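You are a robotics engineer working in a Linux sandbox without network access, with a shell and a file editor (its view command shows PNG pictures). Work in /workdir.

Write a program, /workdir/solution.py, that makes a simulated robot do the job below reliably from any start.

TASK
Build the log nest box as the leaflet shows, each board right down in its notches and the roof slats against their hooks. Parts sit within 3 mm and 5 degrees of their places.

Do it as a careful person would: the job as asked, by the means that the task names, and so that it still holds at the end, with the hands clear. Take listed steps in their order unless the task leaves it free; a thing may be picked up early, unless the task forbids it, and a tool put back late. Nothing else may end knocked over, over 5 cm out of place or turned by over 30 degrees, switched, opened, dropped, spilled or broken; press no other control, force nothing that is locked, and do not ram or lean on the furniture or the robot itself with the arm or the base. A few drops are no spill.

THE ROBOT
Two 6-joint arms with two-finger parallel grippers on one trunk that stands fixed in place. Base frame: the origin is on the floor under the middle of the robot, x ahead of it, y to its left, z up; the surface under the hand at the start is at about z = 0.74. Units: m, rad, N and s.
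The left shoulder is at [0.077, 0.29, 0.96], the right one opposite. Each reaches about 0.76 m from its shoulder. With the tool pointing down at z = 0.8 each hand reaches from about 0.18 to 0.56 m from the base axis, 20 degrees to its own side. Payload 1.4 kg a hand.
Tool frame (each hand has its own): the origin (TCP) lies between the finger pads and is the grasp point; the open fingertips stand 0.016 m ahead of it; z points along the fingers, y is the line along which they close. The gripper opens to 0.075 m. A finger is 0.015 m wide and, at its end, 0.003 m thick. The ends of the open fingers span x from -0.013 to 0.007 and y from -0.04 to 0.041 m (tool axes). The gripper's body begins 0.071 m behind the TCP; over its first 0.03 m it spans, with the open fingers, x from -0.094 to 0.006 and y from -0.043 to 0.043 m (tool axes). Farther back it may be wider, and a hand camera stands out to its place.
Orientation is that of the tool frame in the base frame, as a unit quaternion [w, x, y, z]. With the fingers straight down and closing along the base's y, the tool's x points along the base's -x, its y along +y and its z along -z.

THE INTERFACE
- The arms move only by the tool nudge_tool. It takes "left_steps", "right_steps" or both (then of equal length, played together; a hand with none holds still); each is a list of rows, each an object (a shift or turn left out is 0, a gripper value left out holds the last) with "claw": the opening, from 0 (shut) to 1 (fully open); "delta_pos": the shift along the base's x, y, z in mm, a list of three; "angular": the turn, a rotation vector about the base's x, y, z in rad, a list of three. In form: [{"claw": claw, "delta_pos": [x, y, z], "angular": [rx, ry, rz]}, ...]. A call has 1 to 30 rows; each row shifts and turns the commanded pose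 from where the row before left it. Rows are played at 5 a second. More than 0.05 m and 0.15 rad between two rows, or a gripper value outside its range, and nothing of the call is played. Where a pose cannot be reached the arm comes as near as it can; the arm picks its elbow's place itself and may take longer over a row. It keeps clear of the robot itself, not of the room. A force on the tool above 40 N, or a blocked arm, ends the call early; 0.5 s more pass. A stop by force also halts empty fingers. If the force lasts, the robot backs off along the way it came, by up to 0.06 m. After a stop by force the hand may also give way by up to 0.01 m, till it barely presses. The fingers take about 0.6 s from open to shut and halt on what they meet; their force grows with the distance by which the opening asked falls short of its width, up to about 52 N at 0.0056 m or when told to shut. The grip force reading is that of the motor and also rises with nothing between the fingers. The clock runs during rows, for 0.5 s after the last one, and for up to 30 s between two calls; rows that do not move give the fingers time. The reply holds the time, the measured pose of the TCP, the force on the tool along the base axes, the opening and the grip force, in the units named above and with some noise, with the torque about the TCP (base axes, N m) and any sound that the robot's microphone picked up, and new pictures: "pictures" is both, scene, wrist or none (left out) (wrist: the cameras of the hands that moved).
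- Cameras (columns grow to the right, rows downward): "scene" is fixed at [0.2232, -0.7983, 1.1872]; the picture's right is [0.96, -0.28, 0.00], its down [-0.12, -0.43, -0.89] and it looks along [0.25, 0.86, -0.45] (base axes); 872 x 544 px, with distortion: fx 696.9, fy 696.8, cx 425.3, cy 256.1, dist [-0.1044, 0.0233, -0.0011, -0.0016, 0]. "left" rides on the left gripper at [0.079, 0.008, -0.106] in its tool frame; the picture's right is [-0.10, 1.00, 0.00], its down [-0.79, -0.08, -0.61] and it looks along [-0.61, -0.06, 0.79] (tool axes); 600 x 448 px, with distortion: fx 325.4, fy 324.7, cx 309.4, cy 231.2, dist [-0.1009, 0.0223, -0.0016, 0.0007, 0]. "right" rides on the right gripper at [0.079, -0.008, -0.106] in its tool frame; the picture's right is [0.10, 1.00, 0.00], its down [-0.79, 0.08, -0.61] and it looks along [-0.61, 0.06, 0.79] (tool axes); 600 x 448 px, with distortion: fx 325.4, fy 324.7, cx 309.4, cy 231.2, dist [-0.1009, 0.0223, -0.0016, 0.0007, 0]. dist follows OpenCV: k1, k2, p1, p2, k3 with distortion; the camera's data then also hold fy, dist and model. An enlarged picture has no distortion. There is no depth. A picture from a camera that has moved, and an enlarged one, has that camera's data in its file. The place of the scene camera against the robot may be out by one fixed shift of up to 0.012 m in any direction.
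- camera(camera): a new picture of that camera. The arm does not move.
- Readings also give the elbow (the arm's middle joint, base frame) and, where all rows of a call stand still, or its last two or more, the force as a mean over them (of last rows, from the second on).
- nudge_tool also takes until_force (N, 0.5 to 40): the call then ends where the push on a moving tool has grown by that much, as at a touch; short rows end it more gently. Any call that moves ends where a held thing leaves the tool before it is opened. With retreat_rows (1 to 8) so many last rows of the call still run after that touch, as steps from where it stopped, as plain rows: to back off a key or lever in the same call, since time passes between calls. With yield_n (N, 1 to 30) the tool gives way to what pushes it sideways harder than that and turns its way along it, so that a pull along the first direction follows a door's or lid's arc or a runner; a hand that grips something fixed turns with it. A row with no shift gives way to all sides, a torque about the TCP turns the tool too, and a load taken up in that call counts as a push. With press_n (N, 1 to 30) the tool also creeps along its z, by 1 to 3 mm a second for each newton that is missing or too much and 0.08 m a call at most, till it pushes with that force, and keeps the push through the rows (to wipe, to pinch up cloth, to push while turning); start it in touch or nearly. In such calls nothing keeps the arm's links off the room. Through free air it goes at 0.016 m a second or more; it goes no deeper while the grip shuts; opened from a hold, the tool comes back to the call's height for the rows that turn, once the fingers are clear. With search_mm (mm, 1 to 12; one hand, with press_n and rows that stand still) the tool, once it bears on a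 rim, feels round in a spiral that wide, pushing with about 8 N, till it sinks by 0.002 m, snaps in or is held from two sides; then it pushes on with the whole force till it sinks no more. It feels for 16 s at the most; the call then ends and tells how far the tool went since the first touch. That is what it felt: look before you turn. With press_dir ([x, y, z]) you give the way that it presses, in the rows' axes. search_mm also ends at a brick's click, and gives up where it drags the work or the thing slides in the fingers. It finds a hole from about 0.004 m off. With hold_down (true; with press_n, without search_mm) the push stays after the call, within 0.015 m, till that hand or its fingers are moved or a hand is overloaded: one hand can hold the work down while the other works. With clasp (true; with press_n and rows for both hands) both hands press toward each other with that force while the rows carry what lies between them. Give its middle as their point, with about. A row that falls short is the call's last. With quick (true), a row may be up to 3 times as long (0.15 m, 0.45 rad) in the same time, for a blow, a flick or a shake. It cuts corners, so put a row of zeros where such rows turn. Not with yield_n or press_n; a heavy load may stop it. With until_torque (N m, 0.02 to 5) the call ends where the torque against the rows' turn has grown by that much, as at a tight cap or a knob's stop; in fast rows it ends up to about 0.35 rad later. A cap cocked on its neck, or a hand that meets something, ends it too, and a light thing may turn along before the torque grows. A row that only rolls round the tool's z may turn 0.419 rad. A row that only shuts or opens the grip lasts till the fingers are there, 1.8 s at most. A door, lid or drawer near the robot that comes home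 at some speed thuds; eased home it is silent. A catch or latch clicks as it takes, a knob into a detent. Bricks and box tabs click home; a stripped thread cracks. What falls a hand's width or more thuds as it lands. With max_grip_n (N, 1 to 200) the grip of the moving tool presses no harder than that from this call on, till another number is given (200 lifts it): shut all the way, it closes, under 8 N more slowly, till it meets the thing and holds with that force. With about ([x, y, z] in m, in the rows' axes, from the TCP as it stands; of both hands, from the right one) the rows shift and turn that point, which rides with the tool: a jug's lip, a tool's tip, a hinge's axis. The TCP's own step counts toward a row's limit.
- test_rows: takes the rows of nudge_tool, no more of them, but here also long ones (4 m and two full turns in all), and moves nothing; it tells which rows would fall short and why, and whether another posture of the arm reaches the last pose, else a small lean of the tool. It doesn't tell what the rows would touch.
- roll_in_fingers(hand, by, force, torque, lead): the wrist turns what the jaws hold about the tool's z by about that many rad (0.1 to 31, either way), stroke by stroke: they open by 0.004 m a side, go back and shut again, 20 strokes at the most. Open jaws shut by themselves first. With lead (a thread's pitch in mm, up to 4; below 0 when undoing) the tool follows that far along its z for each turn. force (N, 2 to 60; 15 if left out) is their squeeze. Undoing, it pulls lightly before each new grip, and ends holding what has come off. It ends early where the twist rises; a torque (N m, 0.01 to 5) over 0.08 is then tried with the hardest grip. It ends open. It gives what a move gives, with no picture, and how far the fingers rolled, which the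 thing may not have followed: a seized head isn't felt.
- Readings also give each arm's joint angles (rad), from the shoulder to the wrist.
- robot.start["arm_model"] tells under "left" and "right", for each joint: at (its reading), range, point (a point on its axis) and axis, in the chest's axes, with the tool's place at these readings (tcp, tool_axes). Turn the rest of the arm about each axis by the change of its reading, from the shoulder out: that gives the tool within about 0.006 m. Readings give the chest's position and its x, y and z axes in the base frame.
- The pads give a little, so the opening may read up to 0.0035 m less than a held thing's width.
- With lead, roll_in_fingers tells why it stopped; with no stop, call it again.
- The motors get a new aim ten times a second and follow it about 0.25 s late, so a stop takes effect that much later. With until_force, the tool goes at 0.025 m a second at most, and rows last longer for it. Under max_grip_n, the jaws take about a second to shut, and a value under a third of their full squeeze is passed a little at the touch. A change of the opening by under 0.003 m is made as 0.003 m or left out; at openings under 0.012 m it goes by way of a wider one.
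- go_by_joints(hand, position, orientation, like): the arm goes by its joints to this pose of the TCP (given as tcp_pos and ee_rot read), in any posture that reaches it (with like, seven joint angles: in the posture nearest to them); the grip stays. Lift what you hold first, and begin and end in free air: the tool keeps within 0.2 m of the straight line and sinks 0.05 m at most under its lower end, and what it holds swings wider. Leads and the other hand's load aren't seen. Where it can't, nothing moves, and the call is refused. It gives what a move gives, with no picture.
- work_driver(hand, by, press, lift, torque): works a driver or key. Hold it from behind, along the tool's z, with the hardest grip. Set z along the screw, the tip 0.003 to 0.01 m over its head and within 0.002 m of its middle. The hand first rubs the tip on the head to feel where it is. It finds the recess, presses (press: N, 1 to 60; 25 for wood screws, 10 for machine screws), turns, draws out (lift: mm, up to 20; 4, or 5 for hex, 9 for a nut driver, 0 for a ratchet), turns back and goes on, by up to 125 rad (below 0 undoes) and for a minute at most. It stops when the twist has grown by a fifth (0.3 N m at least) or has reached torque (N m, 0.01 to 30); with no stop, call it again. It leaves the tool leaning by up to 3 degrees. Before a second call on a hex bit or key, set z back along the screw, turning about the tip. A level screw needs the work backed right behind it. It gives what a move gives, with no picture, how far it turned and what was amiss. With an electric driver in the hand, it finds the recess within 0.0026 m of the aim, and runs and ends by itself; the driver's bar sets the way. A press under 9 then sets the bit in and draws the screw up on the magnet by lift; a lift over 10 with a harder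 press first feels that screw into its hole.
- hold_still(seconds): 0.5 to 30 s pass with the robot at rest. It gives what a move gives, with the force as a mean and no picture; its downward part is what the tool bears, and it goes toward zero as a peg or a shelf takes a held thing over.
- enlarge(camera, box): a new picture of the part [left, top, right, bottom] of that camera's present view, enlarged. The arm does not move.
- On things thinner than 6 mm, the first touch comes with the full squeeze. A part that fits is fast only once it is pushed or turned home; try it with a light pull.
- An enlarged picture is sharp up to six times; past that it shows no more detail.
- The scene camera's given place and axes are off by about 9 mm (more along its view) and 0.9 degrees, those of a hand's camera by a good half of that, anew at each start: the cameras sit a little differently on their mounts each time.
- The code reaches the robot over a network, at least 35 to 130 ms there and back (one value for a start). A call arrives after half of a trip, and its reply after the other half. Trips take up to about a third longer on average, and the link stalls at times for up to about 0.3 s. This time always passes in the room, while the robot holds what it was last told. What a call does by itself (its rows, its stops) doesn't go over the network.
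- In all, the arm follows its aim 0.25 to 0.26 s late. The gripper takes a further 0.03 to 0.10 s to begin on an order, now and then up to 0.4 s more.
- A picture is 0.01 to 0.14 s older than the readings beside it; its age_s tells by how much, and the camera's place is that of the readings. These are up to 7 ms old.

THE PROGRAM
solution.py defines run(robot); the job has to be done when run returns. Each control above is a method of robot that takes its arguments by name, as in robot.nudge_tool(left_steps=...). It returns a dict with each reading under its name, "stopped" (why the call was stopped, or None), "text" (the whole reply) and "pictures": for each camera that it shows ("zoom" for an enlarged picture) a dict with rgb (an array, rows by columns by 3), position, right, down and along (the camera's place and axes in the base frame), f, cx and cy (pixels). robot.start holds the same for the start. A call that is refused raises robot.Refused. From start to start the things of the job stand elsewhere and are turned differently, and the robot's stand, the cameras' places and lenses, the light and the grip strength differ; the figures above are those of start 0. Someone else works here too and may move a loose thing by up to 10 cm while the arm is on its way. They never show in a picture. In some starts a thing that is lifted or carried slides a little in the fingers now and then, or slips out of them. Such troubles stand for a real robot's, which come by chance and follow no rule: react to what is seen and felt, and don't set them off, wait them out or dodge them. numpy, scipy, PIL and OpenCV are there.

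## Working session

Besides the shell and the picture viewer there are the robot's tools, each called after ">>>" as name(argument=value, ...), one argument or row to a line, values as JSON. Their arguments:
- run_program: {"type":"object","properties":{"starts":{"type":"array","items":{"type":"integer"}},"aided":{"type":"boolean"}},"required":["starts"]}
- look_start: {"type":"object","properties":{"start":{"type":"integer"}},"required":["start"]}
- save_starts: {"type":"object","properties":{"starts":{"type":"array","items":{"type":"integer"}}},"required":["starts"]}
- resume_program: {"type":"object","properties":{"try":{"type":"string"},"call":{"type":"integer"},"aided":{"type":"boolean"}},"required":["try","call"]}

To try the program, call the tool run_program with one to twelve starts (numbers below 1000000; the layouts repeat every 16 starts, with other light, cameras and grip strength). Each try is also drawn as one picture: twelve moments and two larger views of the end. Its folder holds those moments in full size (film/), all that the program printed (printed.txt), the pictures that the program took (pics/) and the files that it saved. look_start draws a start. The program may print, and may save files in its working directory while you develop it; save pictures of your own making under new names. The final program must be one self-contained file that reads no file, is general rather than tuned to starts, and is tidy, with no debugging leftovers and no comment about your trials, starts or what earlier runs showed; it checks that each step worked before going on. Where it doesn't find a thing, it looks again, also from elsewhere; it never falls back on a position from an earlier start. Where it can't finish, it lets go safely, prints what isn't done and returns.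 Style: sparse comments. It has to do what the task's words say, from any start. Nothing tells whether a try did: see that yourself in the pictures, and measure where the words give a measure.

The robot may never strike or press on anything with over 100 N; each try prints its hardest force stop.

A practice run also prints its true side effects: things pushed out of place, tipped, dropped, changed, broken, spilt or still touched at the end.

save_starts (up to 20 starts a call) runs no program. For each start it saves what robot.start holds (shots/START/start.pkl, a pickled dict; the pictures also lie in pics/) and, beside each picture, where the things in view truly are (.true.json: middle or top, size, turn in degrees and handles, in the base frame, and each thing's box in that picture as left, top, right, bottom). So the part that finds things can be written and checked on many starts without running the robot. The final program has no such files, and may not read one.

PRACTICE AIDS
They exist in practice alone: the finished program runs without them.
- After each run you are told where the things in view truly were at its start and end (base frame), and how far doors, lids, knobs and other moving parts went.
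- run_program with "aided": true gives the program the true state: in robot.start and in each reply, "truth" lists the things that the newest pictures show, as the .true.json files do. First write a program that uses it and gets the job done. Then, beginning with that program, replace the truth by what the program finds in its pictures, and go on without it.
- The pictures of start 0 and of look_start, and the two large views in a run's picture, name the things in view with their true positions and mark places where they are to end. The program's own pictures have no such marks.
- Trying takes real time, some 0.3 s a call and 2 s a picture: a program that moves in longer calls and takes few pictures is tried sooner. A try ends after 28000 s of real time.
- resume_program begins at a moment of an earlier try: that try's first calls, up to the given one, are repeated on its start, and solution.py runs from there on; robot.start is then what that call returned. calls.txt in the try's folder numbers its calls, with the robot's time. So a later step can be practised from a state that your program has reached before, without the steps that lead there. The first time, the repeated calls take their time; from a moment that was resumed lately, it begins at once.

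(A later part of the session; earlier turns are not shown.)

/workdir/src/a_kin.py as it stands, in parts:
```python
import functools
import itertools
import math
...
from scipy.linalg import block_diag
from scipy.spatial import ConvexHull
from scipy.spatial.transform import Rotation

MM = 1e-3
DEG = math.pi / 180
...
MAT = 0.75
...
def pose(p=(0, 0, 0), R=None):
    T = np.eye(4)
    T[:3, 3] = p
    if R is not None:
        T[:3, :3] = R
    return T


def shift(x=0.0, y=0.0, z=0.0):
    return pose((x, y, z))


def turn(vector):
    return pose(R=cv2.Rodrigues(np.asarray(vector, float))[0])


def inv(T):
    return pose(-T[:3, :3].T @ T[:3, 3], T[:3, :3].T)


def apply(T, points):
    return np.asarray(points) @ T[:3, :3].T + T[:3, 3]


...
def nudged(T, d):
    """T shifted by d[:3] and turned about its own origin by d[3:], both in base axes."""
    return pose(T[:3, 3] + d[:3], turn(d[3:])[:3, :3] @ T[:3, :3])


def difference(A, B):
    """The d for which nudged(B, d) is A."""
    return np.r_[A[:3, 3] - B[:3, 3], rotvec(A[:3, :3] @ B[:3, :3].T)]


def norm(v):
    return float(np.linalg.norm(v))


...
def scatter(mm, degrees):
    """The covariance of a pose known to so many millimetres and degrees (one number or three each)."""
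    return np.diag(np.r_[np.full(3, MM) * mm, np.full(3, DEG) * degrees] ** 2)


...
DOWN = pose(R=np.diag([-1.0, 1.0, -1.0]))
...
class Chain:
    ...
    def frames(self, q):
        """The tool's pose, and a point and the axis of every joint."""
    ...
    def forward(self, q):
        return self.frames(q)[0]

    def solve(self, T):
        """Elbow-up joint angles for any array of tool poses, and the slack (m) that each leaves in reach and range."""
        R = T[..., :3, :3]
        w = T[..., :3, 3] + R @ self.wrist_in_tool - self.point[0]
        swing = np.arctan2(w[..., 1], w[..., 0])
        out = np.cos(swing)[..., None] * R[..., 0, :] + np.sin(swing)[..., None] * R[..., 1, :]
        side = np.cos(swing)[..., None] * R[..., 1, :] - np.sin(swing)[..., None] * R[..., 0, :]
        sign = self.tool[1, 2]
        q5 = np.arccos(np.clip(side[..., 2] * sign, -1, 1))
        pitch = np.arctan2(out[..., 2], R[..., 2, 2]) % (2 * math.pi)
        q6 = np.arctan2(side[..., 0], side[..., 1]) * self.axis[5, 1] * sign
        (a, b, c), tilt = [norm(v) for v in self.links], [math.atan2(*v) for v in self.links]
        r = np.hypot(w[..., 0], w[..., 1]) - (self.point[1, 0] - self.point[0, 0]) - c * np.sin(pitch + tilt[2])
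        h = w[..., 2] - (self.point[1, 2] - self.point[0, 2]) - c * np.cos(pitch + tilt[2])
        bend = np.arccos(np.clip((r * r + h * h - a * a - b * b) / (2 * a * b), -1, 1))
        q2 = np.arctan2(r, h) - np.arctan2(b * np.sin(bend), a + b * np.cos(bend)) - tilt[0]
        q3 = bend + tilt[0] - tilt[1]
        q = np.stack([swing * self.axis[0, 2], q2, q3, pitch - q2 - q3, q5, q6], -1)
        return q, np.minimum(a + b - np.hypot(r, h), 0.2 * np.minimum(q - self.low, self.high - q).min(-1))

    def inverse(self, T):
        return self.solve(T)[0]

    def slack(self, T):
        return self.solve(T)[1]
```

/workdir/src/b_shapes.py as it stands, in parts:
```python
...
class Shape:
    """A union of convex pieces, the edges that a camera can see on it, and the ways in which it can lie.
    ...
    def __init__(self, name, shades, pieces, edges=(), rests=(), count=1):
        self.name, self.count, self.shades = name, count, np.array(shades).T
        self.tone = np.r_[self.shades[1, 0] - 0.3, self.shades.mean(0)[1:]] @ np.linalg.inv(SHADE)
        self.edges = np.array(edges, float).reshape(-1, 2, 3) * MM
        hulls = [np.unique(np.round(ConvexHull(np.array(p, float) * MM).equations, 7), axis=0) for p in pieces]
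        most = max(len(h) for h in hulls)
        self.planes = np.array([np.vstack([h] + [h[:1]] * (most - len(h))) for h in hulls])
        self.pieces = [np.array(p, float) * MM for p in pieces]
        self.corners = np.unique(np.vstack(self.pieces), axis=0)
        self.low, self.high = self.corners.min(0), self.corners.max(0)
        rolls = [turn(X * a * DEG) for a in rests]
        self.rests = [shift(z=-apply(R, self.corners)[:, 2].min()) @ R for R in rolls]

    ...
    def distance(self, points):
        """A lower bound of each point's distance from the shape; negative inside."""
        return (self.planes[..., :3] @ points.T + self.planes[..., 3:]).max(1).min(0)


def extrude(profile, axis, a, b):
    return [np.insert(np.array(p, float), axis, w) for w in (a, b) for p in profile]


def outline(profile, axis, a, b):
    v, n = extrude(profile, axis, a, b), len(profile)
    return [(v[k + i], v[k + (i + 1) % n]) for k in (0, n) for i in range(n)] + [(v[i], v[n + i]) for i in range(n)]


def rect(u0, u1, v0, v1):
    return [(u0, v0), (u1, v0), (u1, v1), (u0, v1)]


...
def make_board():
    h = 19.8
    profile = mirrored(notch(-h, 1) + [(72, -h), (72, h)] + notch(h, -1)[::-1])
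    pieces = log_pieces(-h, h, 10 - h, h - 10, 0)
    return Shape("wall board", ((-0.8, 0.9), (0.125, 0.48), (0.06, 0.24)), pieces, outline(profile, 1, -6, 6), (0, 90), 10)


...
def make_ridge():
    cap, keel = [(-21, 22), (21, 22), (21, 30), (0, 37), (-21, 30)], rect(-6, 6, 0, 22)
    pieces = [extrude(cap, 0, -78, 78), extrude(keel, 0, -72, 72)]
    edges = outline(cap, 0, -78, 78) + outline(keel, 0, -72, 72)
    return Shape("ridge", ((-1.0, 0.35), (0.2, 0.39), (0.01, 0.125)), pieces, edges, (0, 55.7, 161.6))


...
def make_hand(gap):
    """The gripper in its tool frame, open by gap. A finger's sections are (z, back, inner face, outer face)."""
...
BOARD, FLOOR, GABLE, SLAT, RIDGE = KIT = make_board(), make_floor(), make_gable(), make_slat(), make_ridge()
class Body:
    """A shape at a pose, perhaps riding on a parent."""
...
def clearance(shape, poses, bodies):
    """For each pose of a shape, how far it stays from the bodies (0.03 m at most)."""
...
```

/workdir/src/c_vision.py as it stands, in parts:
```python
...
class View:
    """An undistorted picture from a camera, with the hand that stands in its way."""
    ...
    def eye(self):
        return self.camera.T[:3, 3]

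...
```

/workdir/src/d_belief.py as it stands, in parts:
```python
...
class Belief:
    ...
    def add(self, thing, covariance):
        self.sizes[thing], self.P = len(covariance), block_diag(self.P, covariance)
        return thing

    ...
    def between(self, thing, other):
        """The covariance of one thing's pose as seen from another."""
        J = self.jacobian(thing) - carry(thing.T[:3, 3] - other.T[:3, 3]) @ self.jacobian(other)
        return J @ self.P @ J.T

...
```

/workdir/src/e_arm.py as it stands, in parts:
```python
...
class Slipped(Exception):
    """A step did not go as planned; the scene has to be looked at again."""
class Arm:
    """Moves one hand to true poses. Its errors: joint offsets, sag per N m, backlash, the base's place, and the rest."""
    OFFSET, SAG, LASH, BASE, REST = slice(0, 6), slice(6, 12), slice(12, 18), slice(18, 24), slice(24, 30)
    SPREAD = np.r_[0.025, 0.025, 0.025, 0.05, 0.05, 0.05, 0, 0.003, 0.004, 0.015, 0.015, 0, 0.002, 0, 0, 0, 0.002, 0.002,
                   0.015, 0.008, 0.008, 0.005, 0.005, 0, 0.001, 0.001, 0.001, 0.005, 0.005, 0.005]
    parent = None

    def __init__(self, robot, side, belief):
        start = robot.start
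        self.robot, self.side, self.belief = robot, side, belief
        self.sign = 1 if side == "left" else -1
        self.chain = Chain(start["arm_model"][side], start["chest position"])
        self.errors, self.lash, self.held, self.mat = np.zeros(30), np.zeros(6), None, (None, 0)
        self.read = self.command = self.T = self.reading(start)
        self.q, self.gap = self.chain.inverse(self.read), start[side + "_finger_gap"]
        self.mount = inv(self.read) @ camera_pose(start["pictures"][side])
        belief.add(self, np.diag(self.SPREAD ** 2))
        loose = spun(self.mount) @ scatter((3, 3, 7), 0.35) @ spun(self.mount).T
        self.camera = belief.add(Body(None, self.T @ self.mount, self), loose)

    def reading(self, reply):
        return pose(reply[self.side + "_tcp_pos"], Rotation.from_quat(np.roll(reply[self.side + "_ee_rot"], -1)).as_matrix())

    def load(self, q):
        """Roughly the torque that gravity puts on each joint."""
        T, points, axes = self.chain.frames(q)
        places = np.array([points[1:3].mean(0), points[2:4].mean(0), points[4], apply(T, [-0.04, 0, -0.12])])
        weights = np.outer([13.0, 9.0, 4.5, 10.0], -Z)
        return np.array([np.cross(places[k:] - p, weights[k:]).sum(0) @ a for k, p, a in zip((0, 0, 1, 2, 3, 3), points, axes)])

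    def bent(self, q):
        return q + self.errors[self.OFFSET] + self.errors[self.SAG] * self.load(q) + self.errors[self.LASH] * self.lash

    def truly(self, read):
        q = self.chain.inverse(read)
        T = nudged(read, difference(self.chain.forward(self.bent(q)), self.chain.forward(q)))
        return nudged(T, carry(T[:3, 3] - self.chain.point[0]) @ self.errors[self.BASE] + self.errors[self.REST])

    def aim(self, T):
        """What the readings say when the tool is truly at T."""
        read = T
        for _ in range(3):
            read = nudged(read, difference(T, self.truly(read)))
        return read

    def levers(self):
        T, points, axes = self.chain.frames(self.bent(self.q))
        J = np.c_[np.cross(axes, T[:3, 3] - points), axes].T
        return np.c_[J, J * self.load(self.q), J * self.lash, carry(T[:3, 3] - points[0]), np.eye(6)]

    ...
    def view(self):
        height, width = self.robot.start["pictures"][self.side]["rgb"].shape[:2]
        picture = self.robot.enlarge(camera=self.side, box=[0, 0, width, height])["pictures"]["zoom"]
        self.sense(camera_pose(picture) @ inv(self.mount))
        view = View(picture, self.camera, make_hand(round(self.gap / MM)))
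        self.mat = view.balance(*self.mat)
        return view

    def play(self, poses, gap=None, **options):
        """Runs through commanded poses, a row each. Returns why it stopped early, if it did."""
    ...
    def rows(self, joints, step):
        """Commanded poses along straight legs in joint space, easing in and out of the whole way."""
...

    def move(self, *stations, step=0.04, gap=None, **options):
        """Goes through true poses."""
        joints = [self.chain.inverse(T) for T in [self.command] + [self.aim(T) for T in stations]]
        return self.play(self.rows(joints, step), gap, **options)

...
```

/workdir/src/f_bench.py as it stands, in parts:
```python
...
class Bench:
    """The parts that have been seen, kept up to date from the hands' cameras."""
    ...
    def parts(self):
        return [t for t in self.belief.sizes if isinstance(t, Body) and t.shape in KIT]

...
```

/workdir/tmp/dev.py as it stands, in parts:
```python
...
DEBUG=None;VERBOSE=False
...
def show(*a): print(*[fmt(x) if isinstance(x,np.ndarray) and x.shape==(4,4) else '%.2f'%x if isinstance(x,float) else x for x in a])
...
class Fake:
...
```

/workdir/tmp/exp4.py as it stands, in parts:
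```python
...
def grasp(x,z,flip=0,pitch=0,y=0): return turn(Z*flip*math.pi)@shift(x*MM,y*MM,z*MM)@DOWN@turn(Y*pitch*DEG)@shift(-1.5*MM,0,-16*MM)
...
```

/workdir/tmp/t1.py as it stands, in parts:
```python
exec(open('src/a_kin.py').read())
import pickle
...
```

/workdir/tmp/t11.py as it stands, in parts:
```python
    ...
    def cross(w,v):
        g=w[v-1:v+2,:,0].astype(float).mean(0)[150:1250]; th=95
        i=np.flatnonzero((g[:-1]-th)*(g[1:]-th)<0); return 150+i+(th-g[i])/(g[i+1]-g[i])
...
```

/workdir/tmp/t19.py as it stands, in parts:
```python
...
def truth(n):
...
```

```bash
cd /workdir && python3 - <<'E'
s=open('src/a_kin.py').read()
s=s.replace("import functools\n","import collections\nimport functools\n")
s=s.replace("from scipy.spatial import ConvexHull\n","from scipy.sparse.csgraph import shortest_path\nfrom scipy.spatial import ConvexHull\n")
a=s.index('    def solve(self, T):')
s=s[:a]+s[a:].replace('and the slack (m) that each leaves in reach and range.','and the reach (m) that each leaves to spare.')
s=s.replace('''        return q, np.minimum(a + b - np.hypot(r, h), 0.2 * np.minimum(q - self.low, self.high - q).min(-1))
''','''        return q, a + b - np.hypot(r, h)
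''')
s=s[:s.index('    def slack(self, T):')]+'''    def forearm(self, T):
        """Points along the forearm, from the elbow to the wrist, for an array of tool poses."""
        q = self.inverse(T)
        points = [self.point[1] - self.point[0]]
        for (out, up), angle in zip(self.links, np.cumsum(q[..., 1:4], -1).T):
            c, s = np.cos(angle), np.sin(angle)
            points.append(points[-1] + np.stack([out * c + up * s, 0 * c, up * c - out * s], -1))
        points = np.concatenate([np.linspace(points[1], points[2], 6), points[3][None]])
        swing = q[..., 0] * self.axis[0, 2]
        return self.point[0] + np.stack([points[..., 0] * np.cos(swing), points[..., 0] * np.sin(swing), points[..., 2]], -1)
'''
s=s.replace('''def norm(v):''','''def between(A, B, count):
    d = difference(B, A)
    return [nudged(A, d * k / count) for k in range(1, count + 1)]


def norm(v):''')
open('src/a_kin.py','w').write(s)

s=open('src/e_arm.py').read()
s=s.replace('''    SPREAD = np.r_[0.025, 0.025, 0.025, 0.05, 0.05, 0.05, 0, 0.003, 0.004, 0.015, 0.015, 0, 0.002, 0, 0, 0, 0.002, 0.002,
                   0.015, 0.008, 0.008, 0.005, 0.005, 0, 0.001, 0.001, 0.001, 0.005, 0.005, 0.005]
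''','''    USUAL = 1e-3 * np.ravel([[0, 0, 0, 55, 0, 0], [0, 0.8, 1, 12, 4, 0], [-2, 0, 0, 0, -1, 0], [15, 0, -2, 0, -7, 0], [0] * 6])
    SPREAD = 1e-3 * np.ravel([[20, 15, 15, 35, 50, 50], [0, 1, 1.5, 6, 5, 0], [1.5, 0, 0, 0, 1, 1], [7, 7, 6, 6, 6, 0],
                              [1.2, 1.2, 1.2, 5, 5, 5]])
''')
s=s.replace("self.errors, self.lash, self.held, self.mat = np.zeros(30), np.zeros(6), None, (None, 0)","self.errors, self.lash, self.trim = self.USUAL.copy(), np.zeros(6), np.zeros(6)\n        self.held, self.mat = None, (None, 0)")
s=s.replace('''        self.read = self.command = self.T = self.reading(start)
        self.q, self.gap = self.chain.inverse(self.read), start[side + "_finger_gap"]
''','''        self.read = self.command = self.reading(start)
        self.q, self.gap, self.T = self.chain.inverse(self.read), start[side + "_finger_gap"], self.truly(self.read)
''')
s=s.replace('''    def levers(self):''','''    def slack(self, T, spare=0.012):
        """How far true poses stay from the joints' ends and from a straight elbow, where the errors grow."""
        q, reach = self.chain.solve(pose(-self.errors[self.BASE][:3]) @ T)
        q = q - self.bent(self.q) + self.q
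        return np.minimum(reach - spare, 0.2 * np.minimum(q - self.chain.low, self.chain.high - q).min(-1))

    @property
    def hand(self):
        return Body(make_hand(round(self.gap / MM)), self.T)

    def levers(self):''')
s=s.replace("View(picture, self.camera, make_hand(round(self.gap / MM)))","View(picture, self.camera, self.hand.shape)")
a=s.index('    def move(self')
s=s[:a]+'''    def move(self, *stations, step=0.04, gap=None):
        """Goes through true poses by the joints."""
        self.trim = np.zeros(6)
        joints = [self.chain.inverse(T) for T in [self.command] + [self.aim(T) for T in stations]]
        return self.play(self.rows(np.clip(joints, self.chain.low + 0.01, self.chain.high - 0.01), step), gap)

    def glide(self, *stations, step=0.012, gap=None, **options):
        """Goes through true poses in straight lines."""
        poses = [self.command]
        for T in stations:
            goal = nudged(self.aim(T), self.trim)
            d = difference(goal, poses[-1])
            poses += between(poses[-1], goal, 1 + int(max(norm(d[:3]), 0.25 * norm(d[3:])) / step))
        return self.play(poses[1:], gap, **options)

    def miss(self, T):
        d = difference(T, self.T)
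        return norm(d[:3] * [1, 1, 0.4]) + 0.04 * norm(d[3:])

    def settle(self, T, tolerance, tries=3):
        """Works against the joints' friction until the tool is at T."""
        if norm(difference(nudged(self.aim(T), self.trim), self.command)[:3]) > 0.5 * tolerance and self.miss(T) > tolerance:
            self.glide(T)
        for _ in range(tries):
            if DEBUG: DEBUG('   settle', np.r_[difference(self.T, T)[:3] / MM, difference(self.T, T)[3:] / DEG])
            if self.miss(T) < tolerance:
                break
            self.trim = np.clip(self.trim + 0.55 * difference(T, self.T), -0.008, 0.008)
            self.glide(T)

    def grip(self, gap, **options):
        return self.play([self.command], gap, **options)
'''
open('src/e_arm.py','w').write(s)

s=open('src/b_shapes.py').read()
s=s.replace('''        rolls = [turn(X * a * DEG) for a in rests]
''','''        self.twins = np.array([np.eye(4), turn(Z * math.pi)])
        rolls = [turn(X * a * DEG) for a in rests]
''')
s=s.replace('''    return Shape("wall board", ((-0.8, 0.9), (0.125, 0.48), (0.06, 0.24)), pieces, outline(profile, 1, -6, 6), (0, 90), 10)
''','''    board = Shape("wall board", ((-0.8, 0.9), (0.125, 0.48), (0.06, 0.24)), pieces, outline(profile, 1, -6, 6), (0, 90), 10)
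    board.twins = np.vstack([board.twins, board.twins @ turn(X * math.pi)])
    return board
''')
s=s.replace('''[(-21, 22), (21, 22), (21, 30), (0, 37), (-21, 30)], rect(-6, 6, 0, 22)''','''[(-21, 26), (21, 26), (21, 34), (0, 41), (-21, 34)], rect(-6, 6, 0, 26)''')
open('src/b_shapes.py','w').write(s)
E
cat > src/g_plan.py <<'E'


# ---------------------------------------------------------------- the house, and ways to take hold of its parts

Slot = collections.namedtuple("Slot", "shape local stage")
Grasp = collections.namedtuple("Grasp", "tool width opening cost")
Hold = collections.namedtuple("Hold", "arm grasp twin")


def make_slots():
    """Where the parts belong on the floor, in the leaflet's order."""
    slots = []
    for k in range(5):
        board = shift(y=52 * MM, z=(34.8 + 20 * k) * MM)
        slots += [Slot(BOARD, turn(Z * (90 * (k + 1) + side) * DEG) @ board, k) for side in (0, 180)]
    slots += [Slot(GABLE, shift(y=side * MM, z=115 * MM), 5) for side in (52, -52)]
    for stage, up in ((6, 19), (7, 57)):
        slat = shift(72 * MM, 0, 132 * MM) @ turn(Y * 35 * DEG) @ shift(-up * MM) @ turn(Z * 90 * DEG)
        slots += [Slot(SLAT, turn(Z * side * DEG) @ slat, stage) for side in (0, 180)]
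    return slots + [Slot(RIDGE, shift(z=162.8 * MM) @ turn(Z * 90 * DEG), 8)]


def make_grasps(width, places, roll=0, margins=(20,), cost=0.0):
    """Grasps with the fingertips at (x, y, z) mm of a part rolled about its length, at various leans of the hand."""
    leans = {0: 0.1, -10: 0.0, -20: 0.1, -30: 0.4, -38: 0.9, 10: 0.5, 20: 1.0, 30: 1.6}
    tip = shift(-1.5 * MM, 0, -16 * MM)
    return [Grasp(turn(X * roll * DEG) @ pose(np.array(place) * MM) @ DOWN @ turn(Y * lean * DEG) @ tip,
                  width * MM, min(width + margin, 75) * MM, cost + extra + 0.2 * k + (margins[0] - margin) * 0.08)
            for k, place in enumerate(places) for lean, extra in leans.items() for margin in margins]


SLOTS = make_slots()
GRASPS = {
    FLOOR: make_grasps(12, [(x, y, 17.5) for x in (-15, 10) for y in (52, -52)]),
    BOARD: make_grasps(12, [(-15, 0, -3), (0, 0, -3), (-30, 0, -3)], margins=(22,)),
    GABLE: make_grasps(12, [(-27, 0, 20), (24, 0, 20)], margins=(22,)),
    SLAT: make_grasps(38, [(-15, 0, -1.5), (0, 0, -1.5), (-32, 0, -1.5)], margins=(18, 9)),
    RIDGE: make_grasps(42, [(-15, 0, 26), (0, 0, 26), (-32, 0, 26)], margins=(18, 9)),
}
HOUSE = Shape("house", BOARD.shades.T, [extrude(rect(-82, 82, -80, 80), 2, 0, 150), extrude(rect(-20, 20, -78, 78), 2, 150, 190)])
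HANDOVER = 6.0


def tool_poses(shape, T):
    """The tool's pose for every twin pose of a part and every grasp."""
    return T[..., None, None, :, :] @ shape.twins[:, None] @ np.array([g.tool for g in GRASPS[shape]])


def raised(T, height):
    """Tool poses backed off as nearly upward as the fingers can slide along what lies between them."""
    away = Z - T[..., :3, 1] * T[..., 2:3, 1]
    T = T.copy()
    T[..., :3, 3] += height * away / (np.linalg.norm(away, axis=-1, keepdims=True) + 1e-9)
    return T


def reach_costs(arm, shape, T):
    """What each grasp on a part at T costs this arm, for all that its reach says."""
    tools = tool_poses(shape, T)
    slack = np.minimum(arm.slack(tools), arm.slack(raised(tools, 0.045)) + 0.002)
    cost = np.array([g.cost for g in GRASPS[shape]]) + 40 * np.maximum(0.025 - slack, 0)
    return np.where((slack > 0.003) & (tools[..., 2, 2] < -0.5), cost, np.inf)


def room_for(arm, hand, tools, obstacles):
    """How far the hand and the forearm stay from the obstacles at each of these poses."""
    room, forearm = clearance(hand, tools, obstacles), arm.chain.forearm(tools)
    for body in obstacles:
        points = apply(inv(body.T), forearm.reshape(-1, 3))
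        room = np.minimum(room, body.shape.distance(points).reshape(forearm.shape[:2]).min(0) - 0.04)
    return room


def lowest(shape, poses):
    return (poses[..., 2, :3] @ shape.corners.T).min(-1) + poses[..., 2, 3]


def grasp_costs(arm, shape, T, obstacles, least=0.003, opening=None):
    """The same, with the room around the hand counted in."""
    costs, tools = reach_costs(arm, shape, T), tool_poses(shape, T)
    openings = np.array([opening or g.opening for g in GRASPS[shape]])
    for gap in set(openings):
        hand, which = make_hand(round(gap / MM)), np.isfinite(costs) & (openings == gap)
        if which.any():
            way = np.concatenate([raised(tools[which], h) for h in (0, 0.02, 0.045)])
            room = room_for(arm, hand, way, obstacles).reshape(3, -1).min(0)
            floats = lowest(hand, tools[which]) > min(lowest(shape, T), MAT) - 0.001
            costs[which] += np.where((room > least) & floats, 120 * np.maximum(0.012 - room, 0), np.inf)
    return costs


def find_route(arm, goal, hand, obstacles):
    """Stations on a short way to the goal that keeps the hand and what it holds clear of everything."""
    def room(poses):
        space, low = room_for(arm, hand, poses, obstacles), lowest(hand, poses)
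        if arm.held:
            carried = poses @ arm.held.local
            space = np.minimum(space, clearance(arm.held.shape, carried, obstacles))
            low = np.minimum(low, lowest(arm.held.shape, carried))
        return space, low

    def clear(i, j):
        poses = np.array([arm.chain.forward(q) for q in np.linspace(joints[i], joints[j], 2 + int(lengths[i, j] * 2.5))])
        gone = np.linalg.norm((poses[:, None] - ends)[..., :2, :] @ [0.06, 0, 0, 1], axis=2)
        space, low = room(poses)
        return (np.all(space > np.minimum(0.022, (end_space - 0.002 + 0.3 * gone).min(1)))
                and np.all(low > np.minimum(MAT + 0.07, (end_low - 0.004 + 0.5 * gone).min(1))))

    ends, random = np.array([arm.T, goal]), np.random.default_rng(0)
    end_space, end_low = room(ends)
    nodes = [shift(z=h) @ T for T in ends for h in (0.03, 0.06, 0.1)]
    for share, lift, pull, tilt in random.uniform([-0.6, 0.02, -0.03, -0.1], [1.6, 0.2, 0.12, 0.6], (160, 4)):
        T = arm.chain.forward(np.clip([1 - share, share], 0, 1) @ arm.chain.inverse(ends))
        out = (T[:3, 3] - arm.chain.point[0]) * [1, 1, 0]
        nodes.append(nudged(T, np.r_[lift * Z - pull * out / norm(out), tilt * np.cross(out, Z) / norm(out)]))
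    nodes = np.array(nodes)
    nodes = nodes[arm.slack(nodes, 0.002) > 0.004]
    nodes = np.concatenate([ends, nodes[room(nodes)[0] > min(0.02, end_space.min())][:70]])
    joints = arm.chain.inverse(nodes)
    lengths = 1 + np.linalg.norm((joints[:, None] - joints) * [10, 9, 8, 6, 6, 5], axis=2)
    checked = set()
    for _ in range(300):
        before = shortest_path(lengths, indices=1, return_predecessors=True)[1]
        if before[0] < 0:
            break
        path = [0]
        while path[-1] != 1:
            path.append(before[path[-1]])
        blocked = next((leg for leg in zip(path, path[1:]) if leg not in checked and (checked.add(leg) or not clear(*leg))), None)
        if blocked is None:
            return nodes[path[1:]]
        lengths[blocked] = lengths[blocked[::-1]] = np.inf
    raise Slipped(f"no clear way for the {arm.side} hand")
E
cat > tmp/t33.py <<'E'
exec(open('/workdir/tmp/t19.py').read().split("if __name__")[0])
d,start,calls=load('011_start0');B=Bench(Fake(start));L,R=B.arms
for s,T in truth(0): B.belief.add(Body(s,T),scatter(.3,.3))
T=L.T;q=L.chain.inverse(T);print(L.chain.frames(q)[1][2:5],L.chain.forearm(T[None])[[0,5,6],0],len(make_hand(34).skin))
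for p in B.parts:
    t=time.time();c=[grasp_costs(a,p.shape,p.T,[o for o in B.parts if o is not p]) for a in B.arms]
    show(p.shape.name,p.T,[(round(float(x.min()),2),int(np.isfinite(x).sum())) for x in c],time.time()-t)
p=B.parts[10];c=grasp_costs(L,p.shape,p.T,[]);k=np.unravel_index(c.argmin(),c.shape)
t=time.time();r=find_route(L,raised(tool_poses(p.shape,p.T)[k],.04),make_hand(34),B.parts);show(*r,time.time()-t)
E
OMP_NUM_THREADS=1 python3 tmp/t33.py
```

```text
[[0.15 0.25 1.21]
 [0.37 0.13 1.21]
 [0.4  0.11 1.13]] [[0.15 0.25 1.21]
 [0.37 0.13 1.21]
 [0.36 0.13 1.14]] 756
floor (393.0 32.0 750.0 | -26.0 tilt 0.0) [(0.0, 23), (0.0, 44)] 0.05
wall board (270.0 191.0 769.8 | 0.0 tilt 0.0) [(0.0, 22), (0.71, 15)] 0.03
wall board (442.0 190.0 769.8 | 0.0 tilt 0.0) [(0.0, 18), (inf, 0)] 0.02
wall board (270.0 236.0 769.8 | 0.0 tilt 0.0) [(0.0, 19), (inf, 0)] 0.02
wall board (442.0 235.0 769.8 | 0.0 tilt 0.0) [(0.0, 18), (inf, 0)] 0.02
wall board (270.0 281.0 769.8 | 0.0 tilt 0.0) [(0.0, 18), (inf, 0)] 0.02
wall board (442.0 280.0 769.8 | 0.0 tilt 0.0) [(0.0, 18), (inf, 0)] 0.02
wall board (270.0 326.0 769.8 | 0.0 tilt 0.0) [(0.0, 18), (inf, 0)] 0.02
wall board (442.0 325.0 769.8 | 0.0 tilt 0.0) [(0.0, 18), (inf, 0)] 0.02
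wall board (270.0 371.0 769.8 | 0.0 tilt 0.0) [(0.0, 20), (inf, 0)] 0.02
wall board (442.0 370.0 769.8 | 0.0 tilt 0.0) [(0.0, 18), (inf, 0)] 0.02
gable (272.0 -329.0 750.0 | 0.0 tilt 0.0) [(inf, 0), (0.0, 13)] 0.01
gable (440.0 -330.0 750.0 | 0.0 tilt 0.0) [(inf, 0), (0.0, 10)] 0.01
roof slat (271.0 -159.0 754.0 | 0.0 tilt 0.0) [(0.1, 58), (0.0, 48)] 0.06
roof slat (441.0 -160.0 754.0 | 0.0 tilt 0.0) [(1.92, 6), (0.0, 42)] 0.02
roof slat (271.0 -239.0 754.0 | 0.0 tilt 0.0) [(inf, 0), (0.0, 40)] 0.02
(425.7 370.0 822.8 | 180.0 tilt 10.0) 0.07
```

```bash
cd /workdir && ls && ls src tmp && wc -l src/*.py && cat build.py && cat tmp/hooks.py && cat src/a_kin.py
```

```text
build.py
pics
runs
shots
solution.py
src
start0
tmp
src:
a_kin.py
b_shapes.py
c_vision.py
d_belief.py
e_arm.py
f_bench.py
g_plan.py

tmp:
a.png
b.png
cal0.pkl
cal7.pkl
col.pkl
dev.py
exp2.py
exp3.py
exp4.py
exp5.py
exp6.py
exp7.py
fing.pkl
hooks.py
kin0.py
list.py
m.py
mont.py
o1.txt
rect.py
scene0.png
scene1.png
scene2.png
scene3.png
t1.py
t10.py
t11.py
t12.py
t13.py
t14.py
t15.py
t16.py
t17.py
t18.py
t19.py
t2.py
t20.py
t21.py
t22.py
t23.py
t24.py
t25.py
t26.py
t27.py
t28.py
t29.py
t3.py
t30.py
t31.py
t32.py
t33.py
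t4.py
t5.py
t6.py
t7.py
t8.py
t9.py
  166 src/a_kin.py
  173 src/b_shapes.py
  301 src/c_vision.py
   62 src/d_belief.py
  158 src/e_arm.py
  172 src/f_bench.py
  133 src/g_plan.py
 1165 total
"""build.py [final | EXPERIMENT.py]: joins src/*.py into solution.py"""
import glob,re,sys
mode=sys.argv[1] if len(sys.argv)>1 else 'dev'
s=''.join(open(f).read() for f in sorted(glob.glob('/workdir/src/[a-z]_*.py')))
if mode=='final':
    s=re.sub(r'(?m)^ *if DEBUG: .*\n','',s); assert 'DEBUG' not in s
else:
    if mode!='dev': s+='\n\n'+open(mode).read()
    s+=open('/workdir/tmp/hooks.py').read()
compile(s,'solution.py','exec'); open('/workdir/solution.py','w').write(s); print(len(s.splitlines()),'lines')


import pickle, time, traceback
np.set_printoptions(precision=2, suppress=True, linewidth=170)
NOTES, VERBOSE = [], False


def fmt(T):
    return '(%.1f %.1f %.1f | %.1f tilt %.1f)' % (*(T[:3, 3] * 1000), heading(T) / DEG, math.acos(min(1, abs(T[2, 2]))) / DEG)


def DEBUG(*a):
    NOTES.append(' '.join(str(fmt(x) if isinstance(x, np.ndarray) and x.shape == (4, 4) else '%.2f' % x if isinstance(x, float) else x) for x in a))
    FILE.write('%3d %s\n' % (len(CALLS), NOTES[-1])); FILE.flush()


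def bare(r):
    return {**r, 'pictures': {k: {a: b for a, b in p.items() if a != 'rgb'} for k, p in r.get('pictures', {}).items()}}


CALLS = []


class Recorder:
    def __init__(self, robot):
        self.robot, self.start, self.Refused = robot, robot.start, robot.Refused

    def __getattr__(self, name):
        def call(**k):
            t = time.time()
            try:
                r = getattr(self.robot, name)(**k)
            except self.Refused as e:
                CALLS.append((name, k, str(e), time.time() - t)); DEBUG('REFUSED', str(e)[:200])
                raise
            CALLS.append((name, k, bare(r), time.time() - t))
            if r.get('stopped'): DEBUG('STOPPED', r['stopped'], r['text'][:200].replace('\n', ' '))
            return r
        return call


inner_run = run


def run(robot):
    global FILE
    FILE = open('notes.txt', 'w')
    t = time.time()
    try:
        inner_run(Recorder(robot))
    except Exception:
        print(traceback.format_exc()[-900:]); DEBUG(traceback.format_exc())
    finally:
        print('calls %d, real %.0f s, in calls %.0f s' % (len(CALLS), time.time() - t, sum(c[3] for c in CALLS)))
        pickle.dump((robot.start, CALLS), open('log.pkl', 'wb'))
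import collections
import functools
import itertools
import math

import cv2
import numpy as np
from scipy.linalg import block_diag
from scipy.sparse.csgraph import shortest_path
from scipy.spatial import ConvexHull
from scipy.spatial.transform import Rotation

MM = 1e-3
DEG = math.pi / 180
X, Y, Z = np.eye(3)
MAT = 0.75


# ---------------------------------------------------------------- rigid motions

def pose(p=(0, 0, 0), R=None):
    T = np.eye(4)
    T[:3, 3] = p
    if R is not None:
        T[:3, :3] = R
    return T


def shift(x=0.0, y=0.0, z=0.0):
    return pose((x, y, z))


def turn(vector):
    return pose(R=cv2.Rodrigues(np.asarray(vector, float))[0])


def inv(T):
    return pose(-T[:3, :3].T @ T[:3, 3], T[:3, :3].T)


def apply(T, points):
    return np.asarray(points) @ T[:3, :3].T + T[:3, 3]


def rotvec(R):
    return Rotation.from_matrix(R[:3, :3]).as_rotvec()


def nudged(T, d):
    """T shifted by d[:3] and turned about its own origin by d[3:], both in base axes."""
    return pose(T[:3, 3] + d[:3], turn(d[3:])[:3, :3] @ T[:3, :3])


def difference(A, B):
    """The d for which nudged(B, d) is A."""
    return np.r_[A[:3, 3] - B[:3, 3], rotvec(A[:3, :3] @ B[:3, :3].T)]


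def between(A, B, count):
    d = difference(B, A)
    return [nudged(A, d * k / count) for k in range(1, count + 1)]


def norm(v):
    return float(np.linalg.norm(v))


def wrap(angle):
    return (angle + math.pi) % (2 * math.pi) - math.pi


def heading(T):
    return math.atan2(T[1, 0], T[0, 0])


def level(x, y, z, yaw):
    return shift(x, y, z) @ turn(Z * yaw)


def scatter(mm, degrees):
    """The covariance of a pose known to so many millimetres and degrees (one number or three each)."""
    return np.diag(np.r_[np.full(3, MM) * mm, np.full(3, DEG) * degrees] ** 2)


def carry(lever):
    """Turns a small motion of a body at one point into its motion at another."""
    C = np.eye(6)
    C[:3, 3:] = np.cross(lever, np.eye(3))
    return C


def spun(T):
    return np.kron(np.eye(2), T[:3, :3])


DOWN = pose(R=np.diag([-1.0, 1.0, -1.0]))


# ---------------------------------------------------------------- arm kinematics

class Chain:
    """Forward and inverse kinematics of one arm, from the model that the robot reports."""
    JOINTS = [0, 1, 3, 4, 5, 6]

    def __init__(self, model, chest):
        at, point, axis, limits = (np.array(model[k], float)[self.JOINTS] for k in ("at", "point", "axis", "range"))
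        axis /= np.linalg.norm(axis, axis=1, keepdims=True)
        self.low, self.high = limits.T
        self.point, self.axis = np.zeros((6, 3)), np.zeros((6, 3))
        T = pose(chest)
        for j in range(6):
            self.point[j], self.axis[j] = apply(T, point[j]), np.round(T[:3, :3] @ axis[j])
            T = T @ pose(point[j]) @ turn(-at[j] * axis[j]) @ pose(-point[j])
        self.tool = T @ pose(model["tcp"], np.array(model["tool_axes"]).T)
        self.tool[:3, :3] = np.round(self.tool[:3, :3])
        self.wrist = np.array([self.point[5, 0], *self.point[4, 1:]])
        self.wrist_in_tool = apply(inv(self.tool), self.wrist)
        self.links = [(b - a)[[0, 2]] for a, b in zip(self.point[1:4], [*self.point[2:4], self.wrist])]

    def frames(self, q):
        """The tool's pose, and a point and the axis of every joint."""
        T, points, axes = np.eye(4), [], []
        for angle, point, axis in zip(q, self.point, self.axis):
            points.append(apply(T, point))
            axes.append(T[:3, :3] @ axis)
            step = turn(angle * axis)
            step[:3, 3] = point - step[:3, :3] @ point
            T = T @ step
        return T @ self.tool, np.array(points), np.array(axes)

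    def forward(self, q):
        return self.frames(q)[0]

    def solve(self, T):
        """Elbow-up joint angles for any array of tool poses, and the reach (m) that each leaves to spare."""
        R = T[..., :3, :3]
        w = T[..., :3, 3] + R @ self.wrist_in_tool - self.point[0]
        swing = np.arctan2(w[..., 1], w[..., 0])
        out = np.cos(swing)[..., None] * R[..., 0, :] + np.sin(swing)[..., None] * R[..., 1, :]
        side = np.cos(swing)[..., None] * R[..., 1, :] - np.sin(swing)[..., None] * R[..., 0, :]
        sign = self.tool[1, 2]
        q5 = np.arccos(np.clip(side[..., 2] * sign, -1, 1))
        pitch = np.arctan2(out[..., 2], R[..., 2, 2]) % (2 * math.pi)
        q6 = np.arctan2(side[..., 0], side[..., 1]) * self.axis[5, 1] * sign
        (a, b, c), tilt = [norm(v) for v in self.links], [math.atan2(*v) for v in self.links]
        r = np.hypot(w[..., 0], w[..., 1]) - (self.point[1, 0] - self.point[0, 0]) - c * np.sin(pitch + tilt[2])
        h = w[..., 2] - (self.point[1, 2] - self.point[0, 2]) - c * np.cos(pitch + tilt[2])
        bend = np.arccos(np.clip((r * r + h * h - a * a - b * b) / (2 * a * b), -1, 1))
        q2 = np.arctan2(r, h) - np.arctan2(b * np.sin(bend), a + b * np.cos(bend)) - tilt[0]
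        q3 = bend + tilt[0] - tilt[1]
        q = np.stack([swing * self.axis[0, 2], q2, q3, pitch - q2 - q3, q5, q6], -1)
        return q, a + b - np.hypot(r, h)

    def inverse(self, T):
        return self.solve(T)[0]

    def forearm(self, T):
        """Points along the forearm, from the elbow to the wrist, for an array of tool poses."""
        q = self.inverse(T)
        points = [self.point[1] - self.point[0]]
        for (out, up), angle in zip(self.links, np.cumsum(q[..., 1:4], -1).T):
            c, s = np.cos(angle), np.sin(angle)
            points.append(points[-1] + np.stack([out * c + up * s, 0 * c, up * c - out * s], -1))
        points = np.concatenate([np.linspace(points[1], points[2], 6), points[3][None]])
        swing = q[..., 0] * self.axis[0, 2]
        return self.point[0] + np.stack([points[..., 0] * np.cos(swing), points[..., 0] * np.sin(swing), points[..., 2]], -1)
```

```bash
cd /workdir && cat src/b_shapes.py
```

```text
# ---------------------------------------------------------------- shapes of the parts and the hand (mm)

SHADE = np.array([[1 / 3, 1, 0], [1 / 3, -1, 1], [1 / 3, 0, -1]])


class Shape:
    """A union of convex pieces, the edges that a camera can see on it, and the ways in which it can lie.

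    Its shades are ranges of log brightness, red over green and green over blue, all against the mat's.
    """

    def __init__(self, name, shades, pieces, edges=(), rests=(), count=1):
        self.name, self.count, self.shades = name, count, np.array(shades).T
        self.tone = np.r_[self.shades[1, 0] - 0.3, self.shades.mean(0)[1:]] @ np.linalg.inv(SHADE)
        self.edges = np.array(edges, float).reshape(-1, 2, 3) * MM
        hulls = [np.unique(np.round(ConvexHull(np.array(p, float) * MM).equations, 7), axis=0) for p in pieces]
        most = max(len(h) for h in hulls)
        self.planes = np.array([np.vstack([h] + [h[:1]] * (most - len(h))) for h in hulls])
        self.pieces = [np.array(p, float) * MM for p in pieces]
        self.corners = np.unique(np.vstack(self.pieces), axis=0)
        self.low, self.high = self.corners.min(0), self.corners.max(0)
        self.twins = np.array([np.eye(4), turn(Z * math.pi)])
        rolls = [turn(X * a * DEG) for a in rests]
        self.rests = [shift(z=-apply(R, self.corners)[:, 2].min()) @ R for R in rolls]

    def skin(self):
        """Points all over the shape, about 12 mm apart."""
        lines = [np.linspace(a, b, int(norm(b - a) / 0.004) + 2)
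                 for piece in self.pieces for a, b in itertools.combinations(piece, 2)]
        points = np.vstack([self.corners] + lines)
        first = np.unique(np.floor(points / 0.012), axis=0, return_index=True)[1]
        return points[np.union1d(first, np.arange(len(self.corners)))]

    def core(self):
        return np.vstack([p.mean(0) + k * (p - p.mean(0)) for p in self.pieces for k in (0.2, 0.45, 0.7)])

    def like(self, tone):
        shade = tone @ SHADE
        return np.all((shade > self.shades[0]) & (shade < self.shades[1]), -1)

    def distance(self, points):
        """A lower bound of each point's distance from the shape; negative inside."""
        return (self.planes[..., :3] @ points.T + self.planes[..., 3:]).max(1).min(0)


def extrude(profile, axis, a, b):
    return [np.insert(np.array(p, float), axis, w) for w in (a, b) for p in profile]


def outline(profile, axis, a, b):
    v, n = extrude(profile, axis, a, b), len(profile)
    return [(v[k + i], v[k + (i + 1) % n]) for k in (0, n) for i in range(n)] + [(v[i], v[n + i]) for i in range(n)]


def rect(u0, u1, v0, v1):
    return [(u0, v0), (u1, v0), (u1, v1), (u0, v1)]


def mirrored(half):
    return half + [(-u, v) for u, v in reversed(half)]


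def notch(z, inward):
    """The profile of one notch in an edge at height z, from the middle of the board outward."""
    return [(44, z), (45.5, z + 1.5 * inward), (45.5, z + 10 * inward),
            (58.5, z + 10 * inward), (58.5, z + 1.5 * inward), (60, z)]


def log_pieces(z0, z1, web0, web1, y):
    spans = [(-45.5, 45.5, z0, z1), (58.5, 72, z0, z1), (-72, -58.5, z0, z1), (-72, 72, web0, web1)]
    return [extrude(rect(*s), 1, y - 6, y + 6) for s in spans]


def make_board():
    h = 19.8
    profile = mirrored(notch(-h, 1) + [(72, -h), (72, h)] + notch(h, -1)[::-1])
    pieces = log_pieces(-h, h, 10 - h, h - 10, 0)
    board = Shape("wall board", ((-0.8, 0.9), (0.125, 0.48), (0.06, 0.24)), pieces, outline(profile, 1, -6, 6), (0, 90), 10)
    board.twins = np.vstack([board.twins, board.twins @ turn(X * math.pi)])
    return board


def make_floor():
    plate, sill = rect(-81.7, 81.7, -81.7, 81.7), mirrored([(72, 15), (72, 35)] + notch(35, -1)[::-1])
    pieces, edges = [extrude(plate, 2, 0, 15)], outline(plate, 2, 0, 15)
    for y in (-52, 52):
        pieces += log_pieces(15, 35, 15, 25, y)
        edges += outline(sill, 1, y - 6, y + 6)
    return Shape("floor", ((-0.6, 0.7), (0.23, 0.41), (0.13, 0.27)), pieces, edges, (0,))


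def make_gable():
    hook = [(72, 8), (74.2, 8), (80.5, 20.5), (76.6, 23.4), (72, 17)]
    profile = mirrored(notch(0, 1) + [(72, 0)] + hook + [(6.5, 62.8), (6.5, 52.8)])
    halves = [[(6.5, 10), (72, 10), (72, 17), (6.5, 62.8)], hook, rect(58.5, 72, 0, 10)]
    flats = halves + [[(-u, v) for u, v in p] for p in halves] + [rect(-45.5, 45.5, 0, 10), rect(-6.5, 6.5, 10, 52.8)]
    pieces, shades = [extrude(p, 1, -6, 6) for p in flats], ((-0.3, 1.1), (0.03, 0.26), (-0.16, 0.09))
    return Shape("gable", shades, pieces, outline(profile, 1, -6, 6), (0, 90), 2)


def make_slat():
    plate, batten = rect(-76, 76, -19, 19), rect(-44, 44, -10, 10)
    pieces = [extrude(plate, 2, 0, 10), extrude(batten, 2, -4, 0)]
    return Shape("roof slat", ((-0.8, 0.6), (-0.33, -0.015), (0.035, 0.27)), pieces, outline(plate, 2, 0, 10), (0, 180), 4)


def make_ridge():
    cap, keel = [(-21, 26), (21, 26), (21, 34), (0, 41), (-21, 34)], rect(-6, 6, 0, 26)
    pieces = [extrude(cap, 0, -78, 78), extrude(keel, 0, -72, 72)]
    edges = outline(cap, 0, -78, 78) + outline(keel, 0, -72, 72)
    return Shape("ridge", ((-1.0, 0.35), (0.2, 0.39), (0.01, 0.125)), pieces, edges, (0, 55.7, 161.6))


@functools.lru_cache(None)
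def make_hand(gap):
    """The gripper in its tool frame, open by gap. A finger's sections are (z, back, inner face, outer face)."""
    sections = [(16, -3.8, 0, 2.6), (9, -11.1, 0, 3.9), (-11, -28.6, 0.7, 7.4), (-48, -62.1, 3.2, 22.8), (-62, -72, 3.5, 25)]
    pieces, edges = [], []
    for side in (-1, 1):
        rings = [[(x, side * (gap / 2 + y), z) for x, y in rect(back, 6.7, inner, outer)]
                 for z, back, inner, outer in sections]
        pieces += [a + b for a, b in zip(rings, rings[1:])]
        edges += [(a[k], b[k]) for a, b in zip(rings, rings[1:4]) for k in range(3)] + [rings[0][1:3]]
    wide = max(gap / 2 + 25, 45)
    pieces += [extrude(rect(-94, 6.7, -wide, wide), 2, -100, -62), extrude(rect(-85, 0, -40, 40), 2, -210, -100),
               extrude(rect(52, 108, -30, 30), 2, -145, -92)]
    return Shape("hand", ((-0.9, -0.1), (0.08, 0.16), (-0.12, -0.04)), pieces, edges)


BOARD, FLOOR, GABLE, SLAT, RIDGE = KIT = make_board(), make_floor(), make_gable(), make_slat(), make_ridge()


class Body:
    """A shape at a pose, perhaps riding on a parent."""

    def __init__(self, shape, T, parent=None):
        self.shape, self.T, self.parent, self.trust = shape, T, parent, 0.0
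        self.local = inv(parent.T) @ T if parent else T

    def levers(self):
        return spun(self.parent.T) if self.parent else np.eye(6)

    def correct(self, d):
        self.local = nudged(self.local, d)

    def refresh(self):
        self.T = self.parent.T @ self.local if self.parent else self.local


def clearance(shape, poses, bodies):
    """For each pose of a shape, how far it stays from the bodies (0.03 m at most)."""
    poses = np.asarray(poses)
    room = np.full(len(poses), 0.03)
    reach = np.linalg.norm(shape.corners, axis=1).max() + 0.03
    for body in bodies:
        box, local = body.shape, inv(body.T) @ poses
        close = np.flatnonzero(np.maximum(box.low - local[:, :3, 3], local[:, :3, 3] - box.high).max(1) < reach)
        points = shape.skin @ local[close, :3, :3].transpose(0, 2, 1) + local[close, None, :3, 3]
        near = np.nonzero(np.all((points > box.low - 0.03) & (points < box.high + 0.03), 2))
        np.minimum.at(room, close[near[0]], box.distance(points[near]))
    return room


def overlap(a, b):
    """Whether two bodies take up the same room."""
    if norm(a.T[:3, 3] - b.T[:3, 3]) > 0.2:
        return False
    inside = [np.mean(q.shape.distance(apply(inv(q.T) @ p.T, p.shape.core)) < 0) for p, q in ((a, b), (b, a))]
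    return max(inside) > 0.08
```

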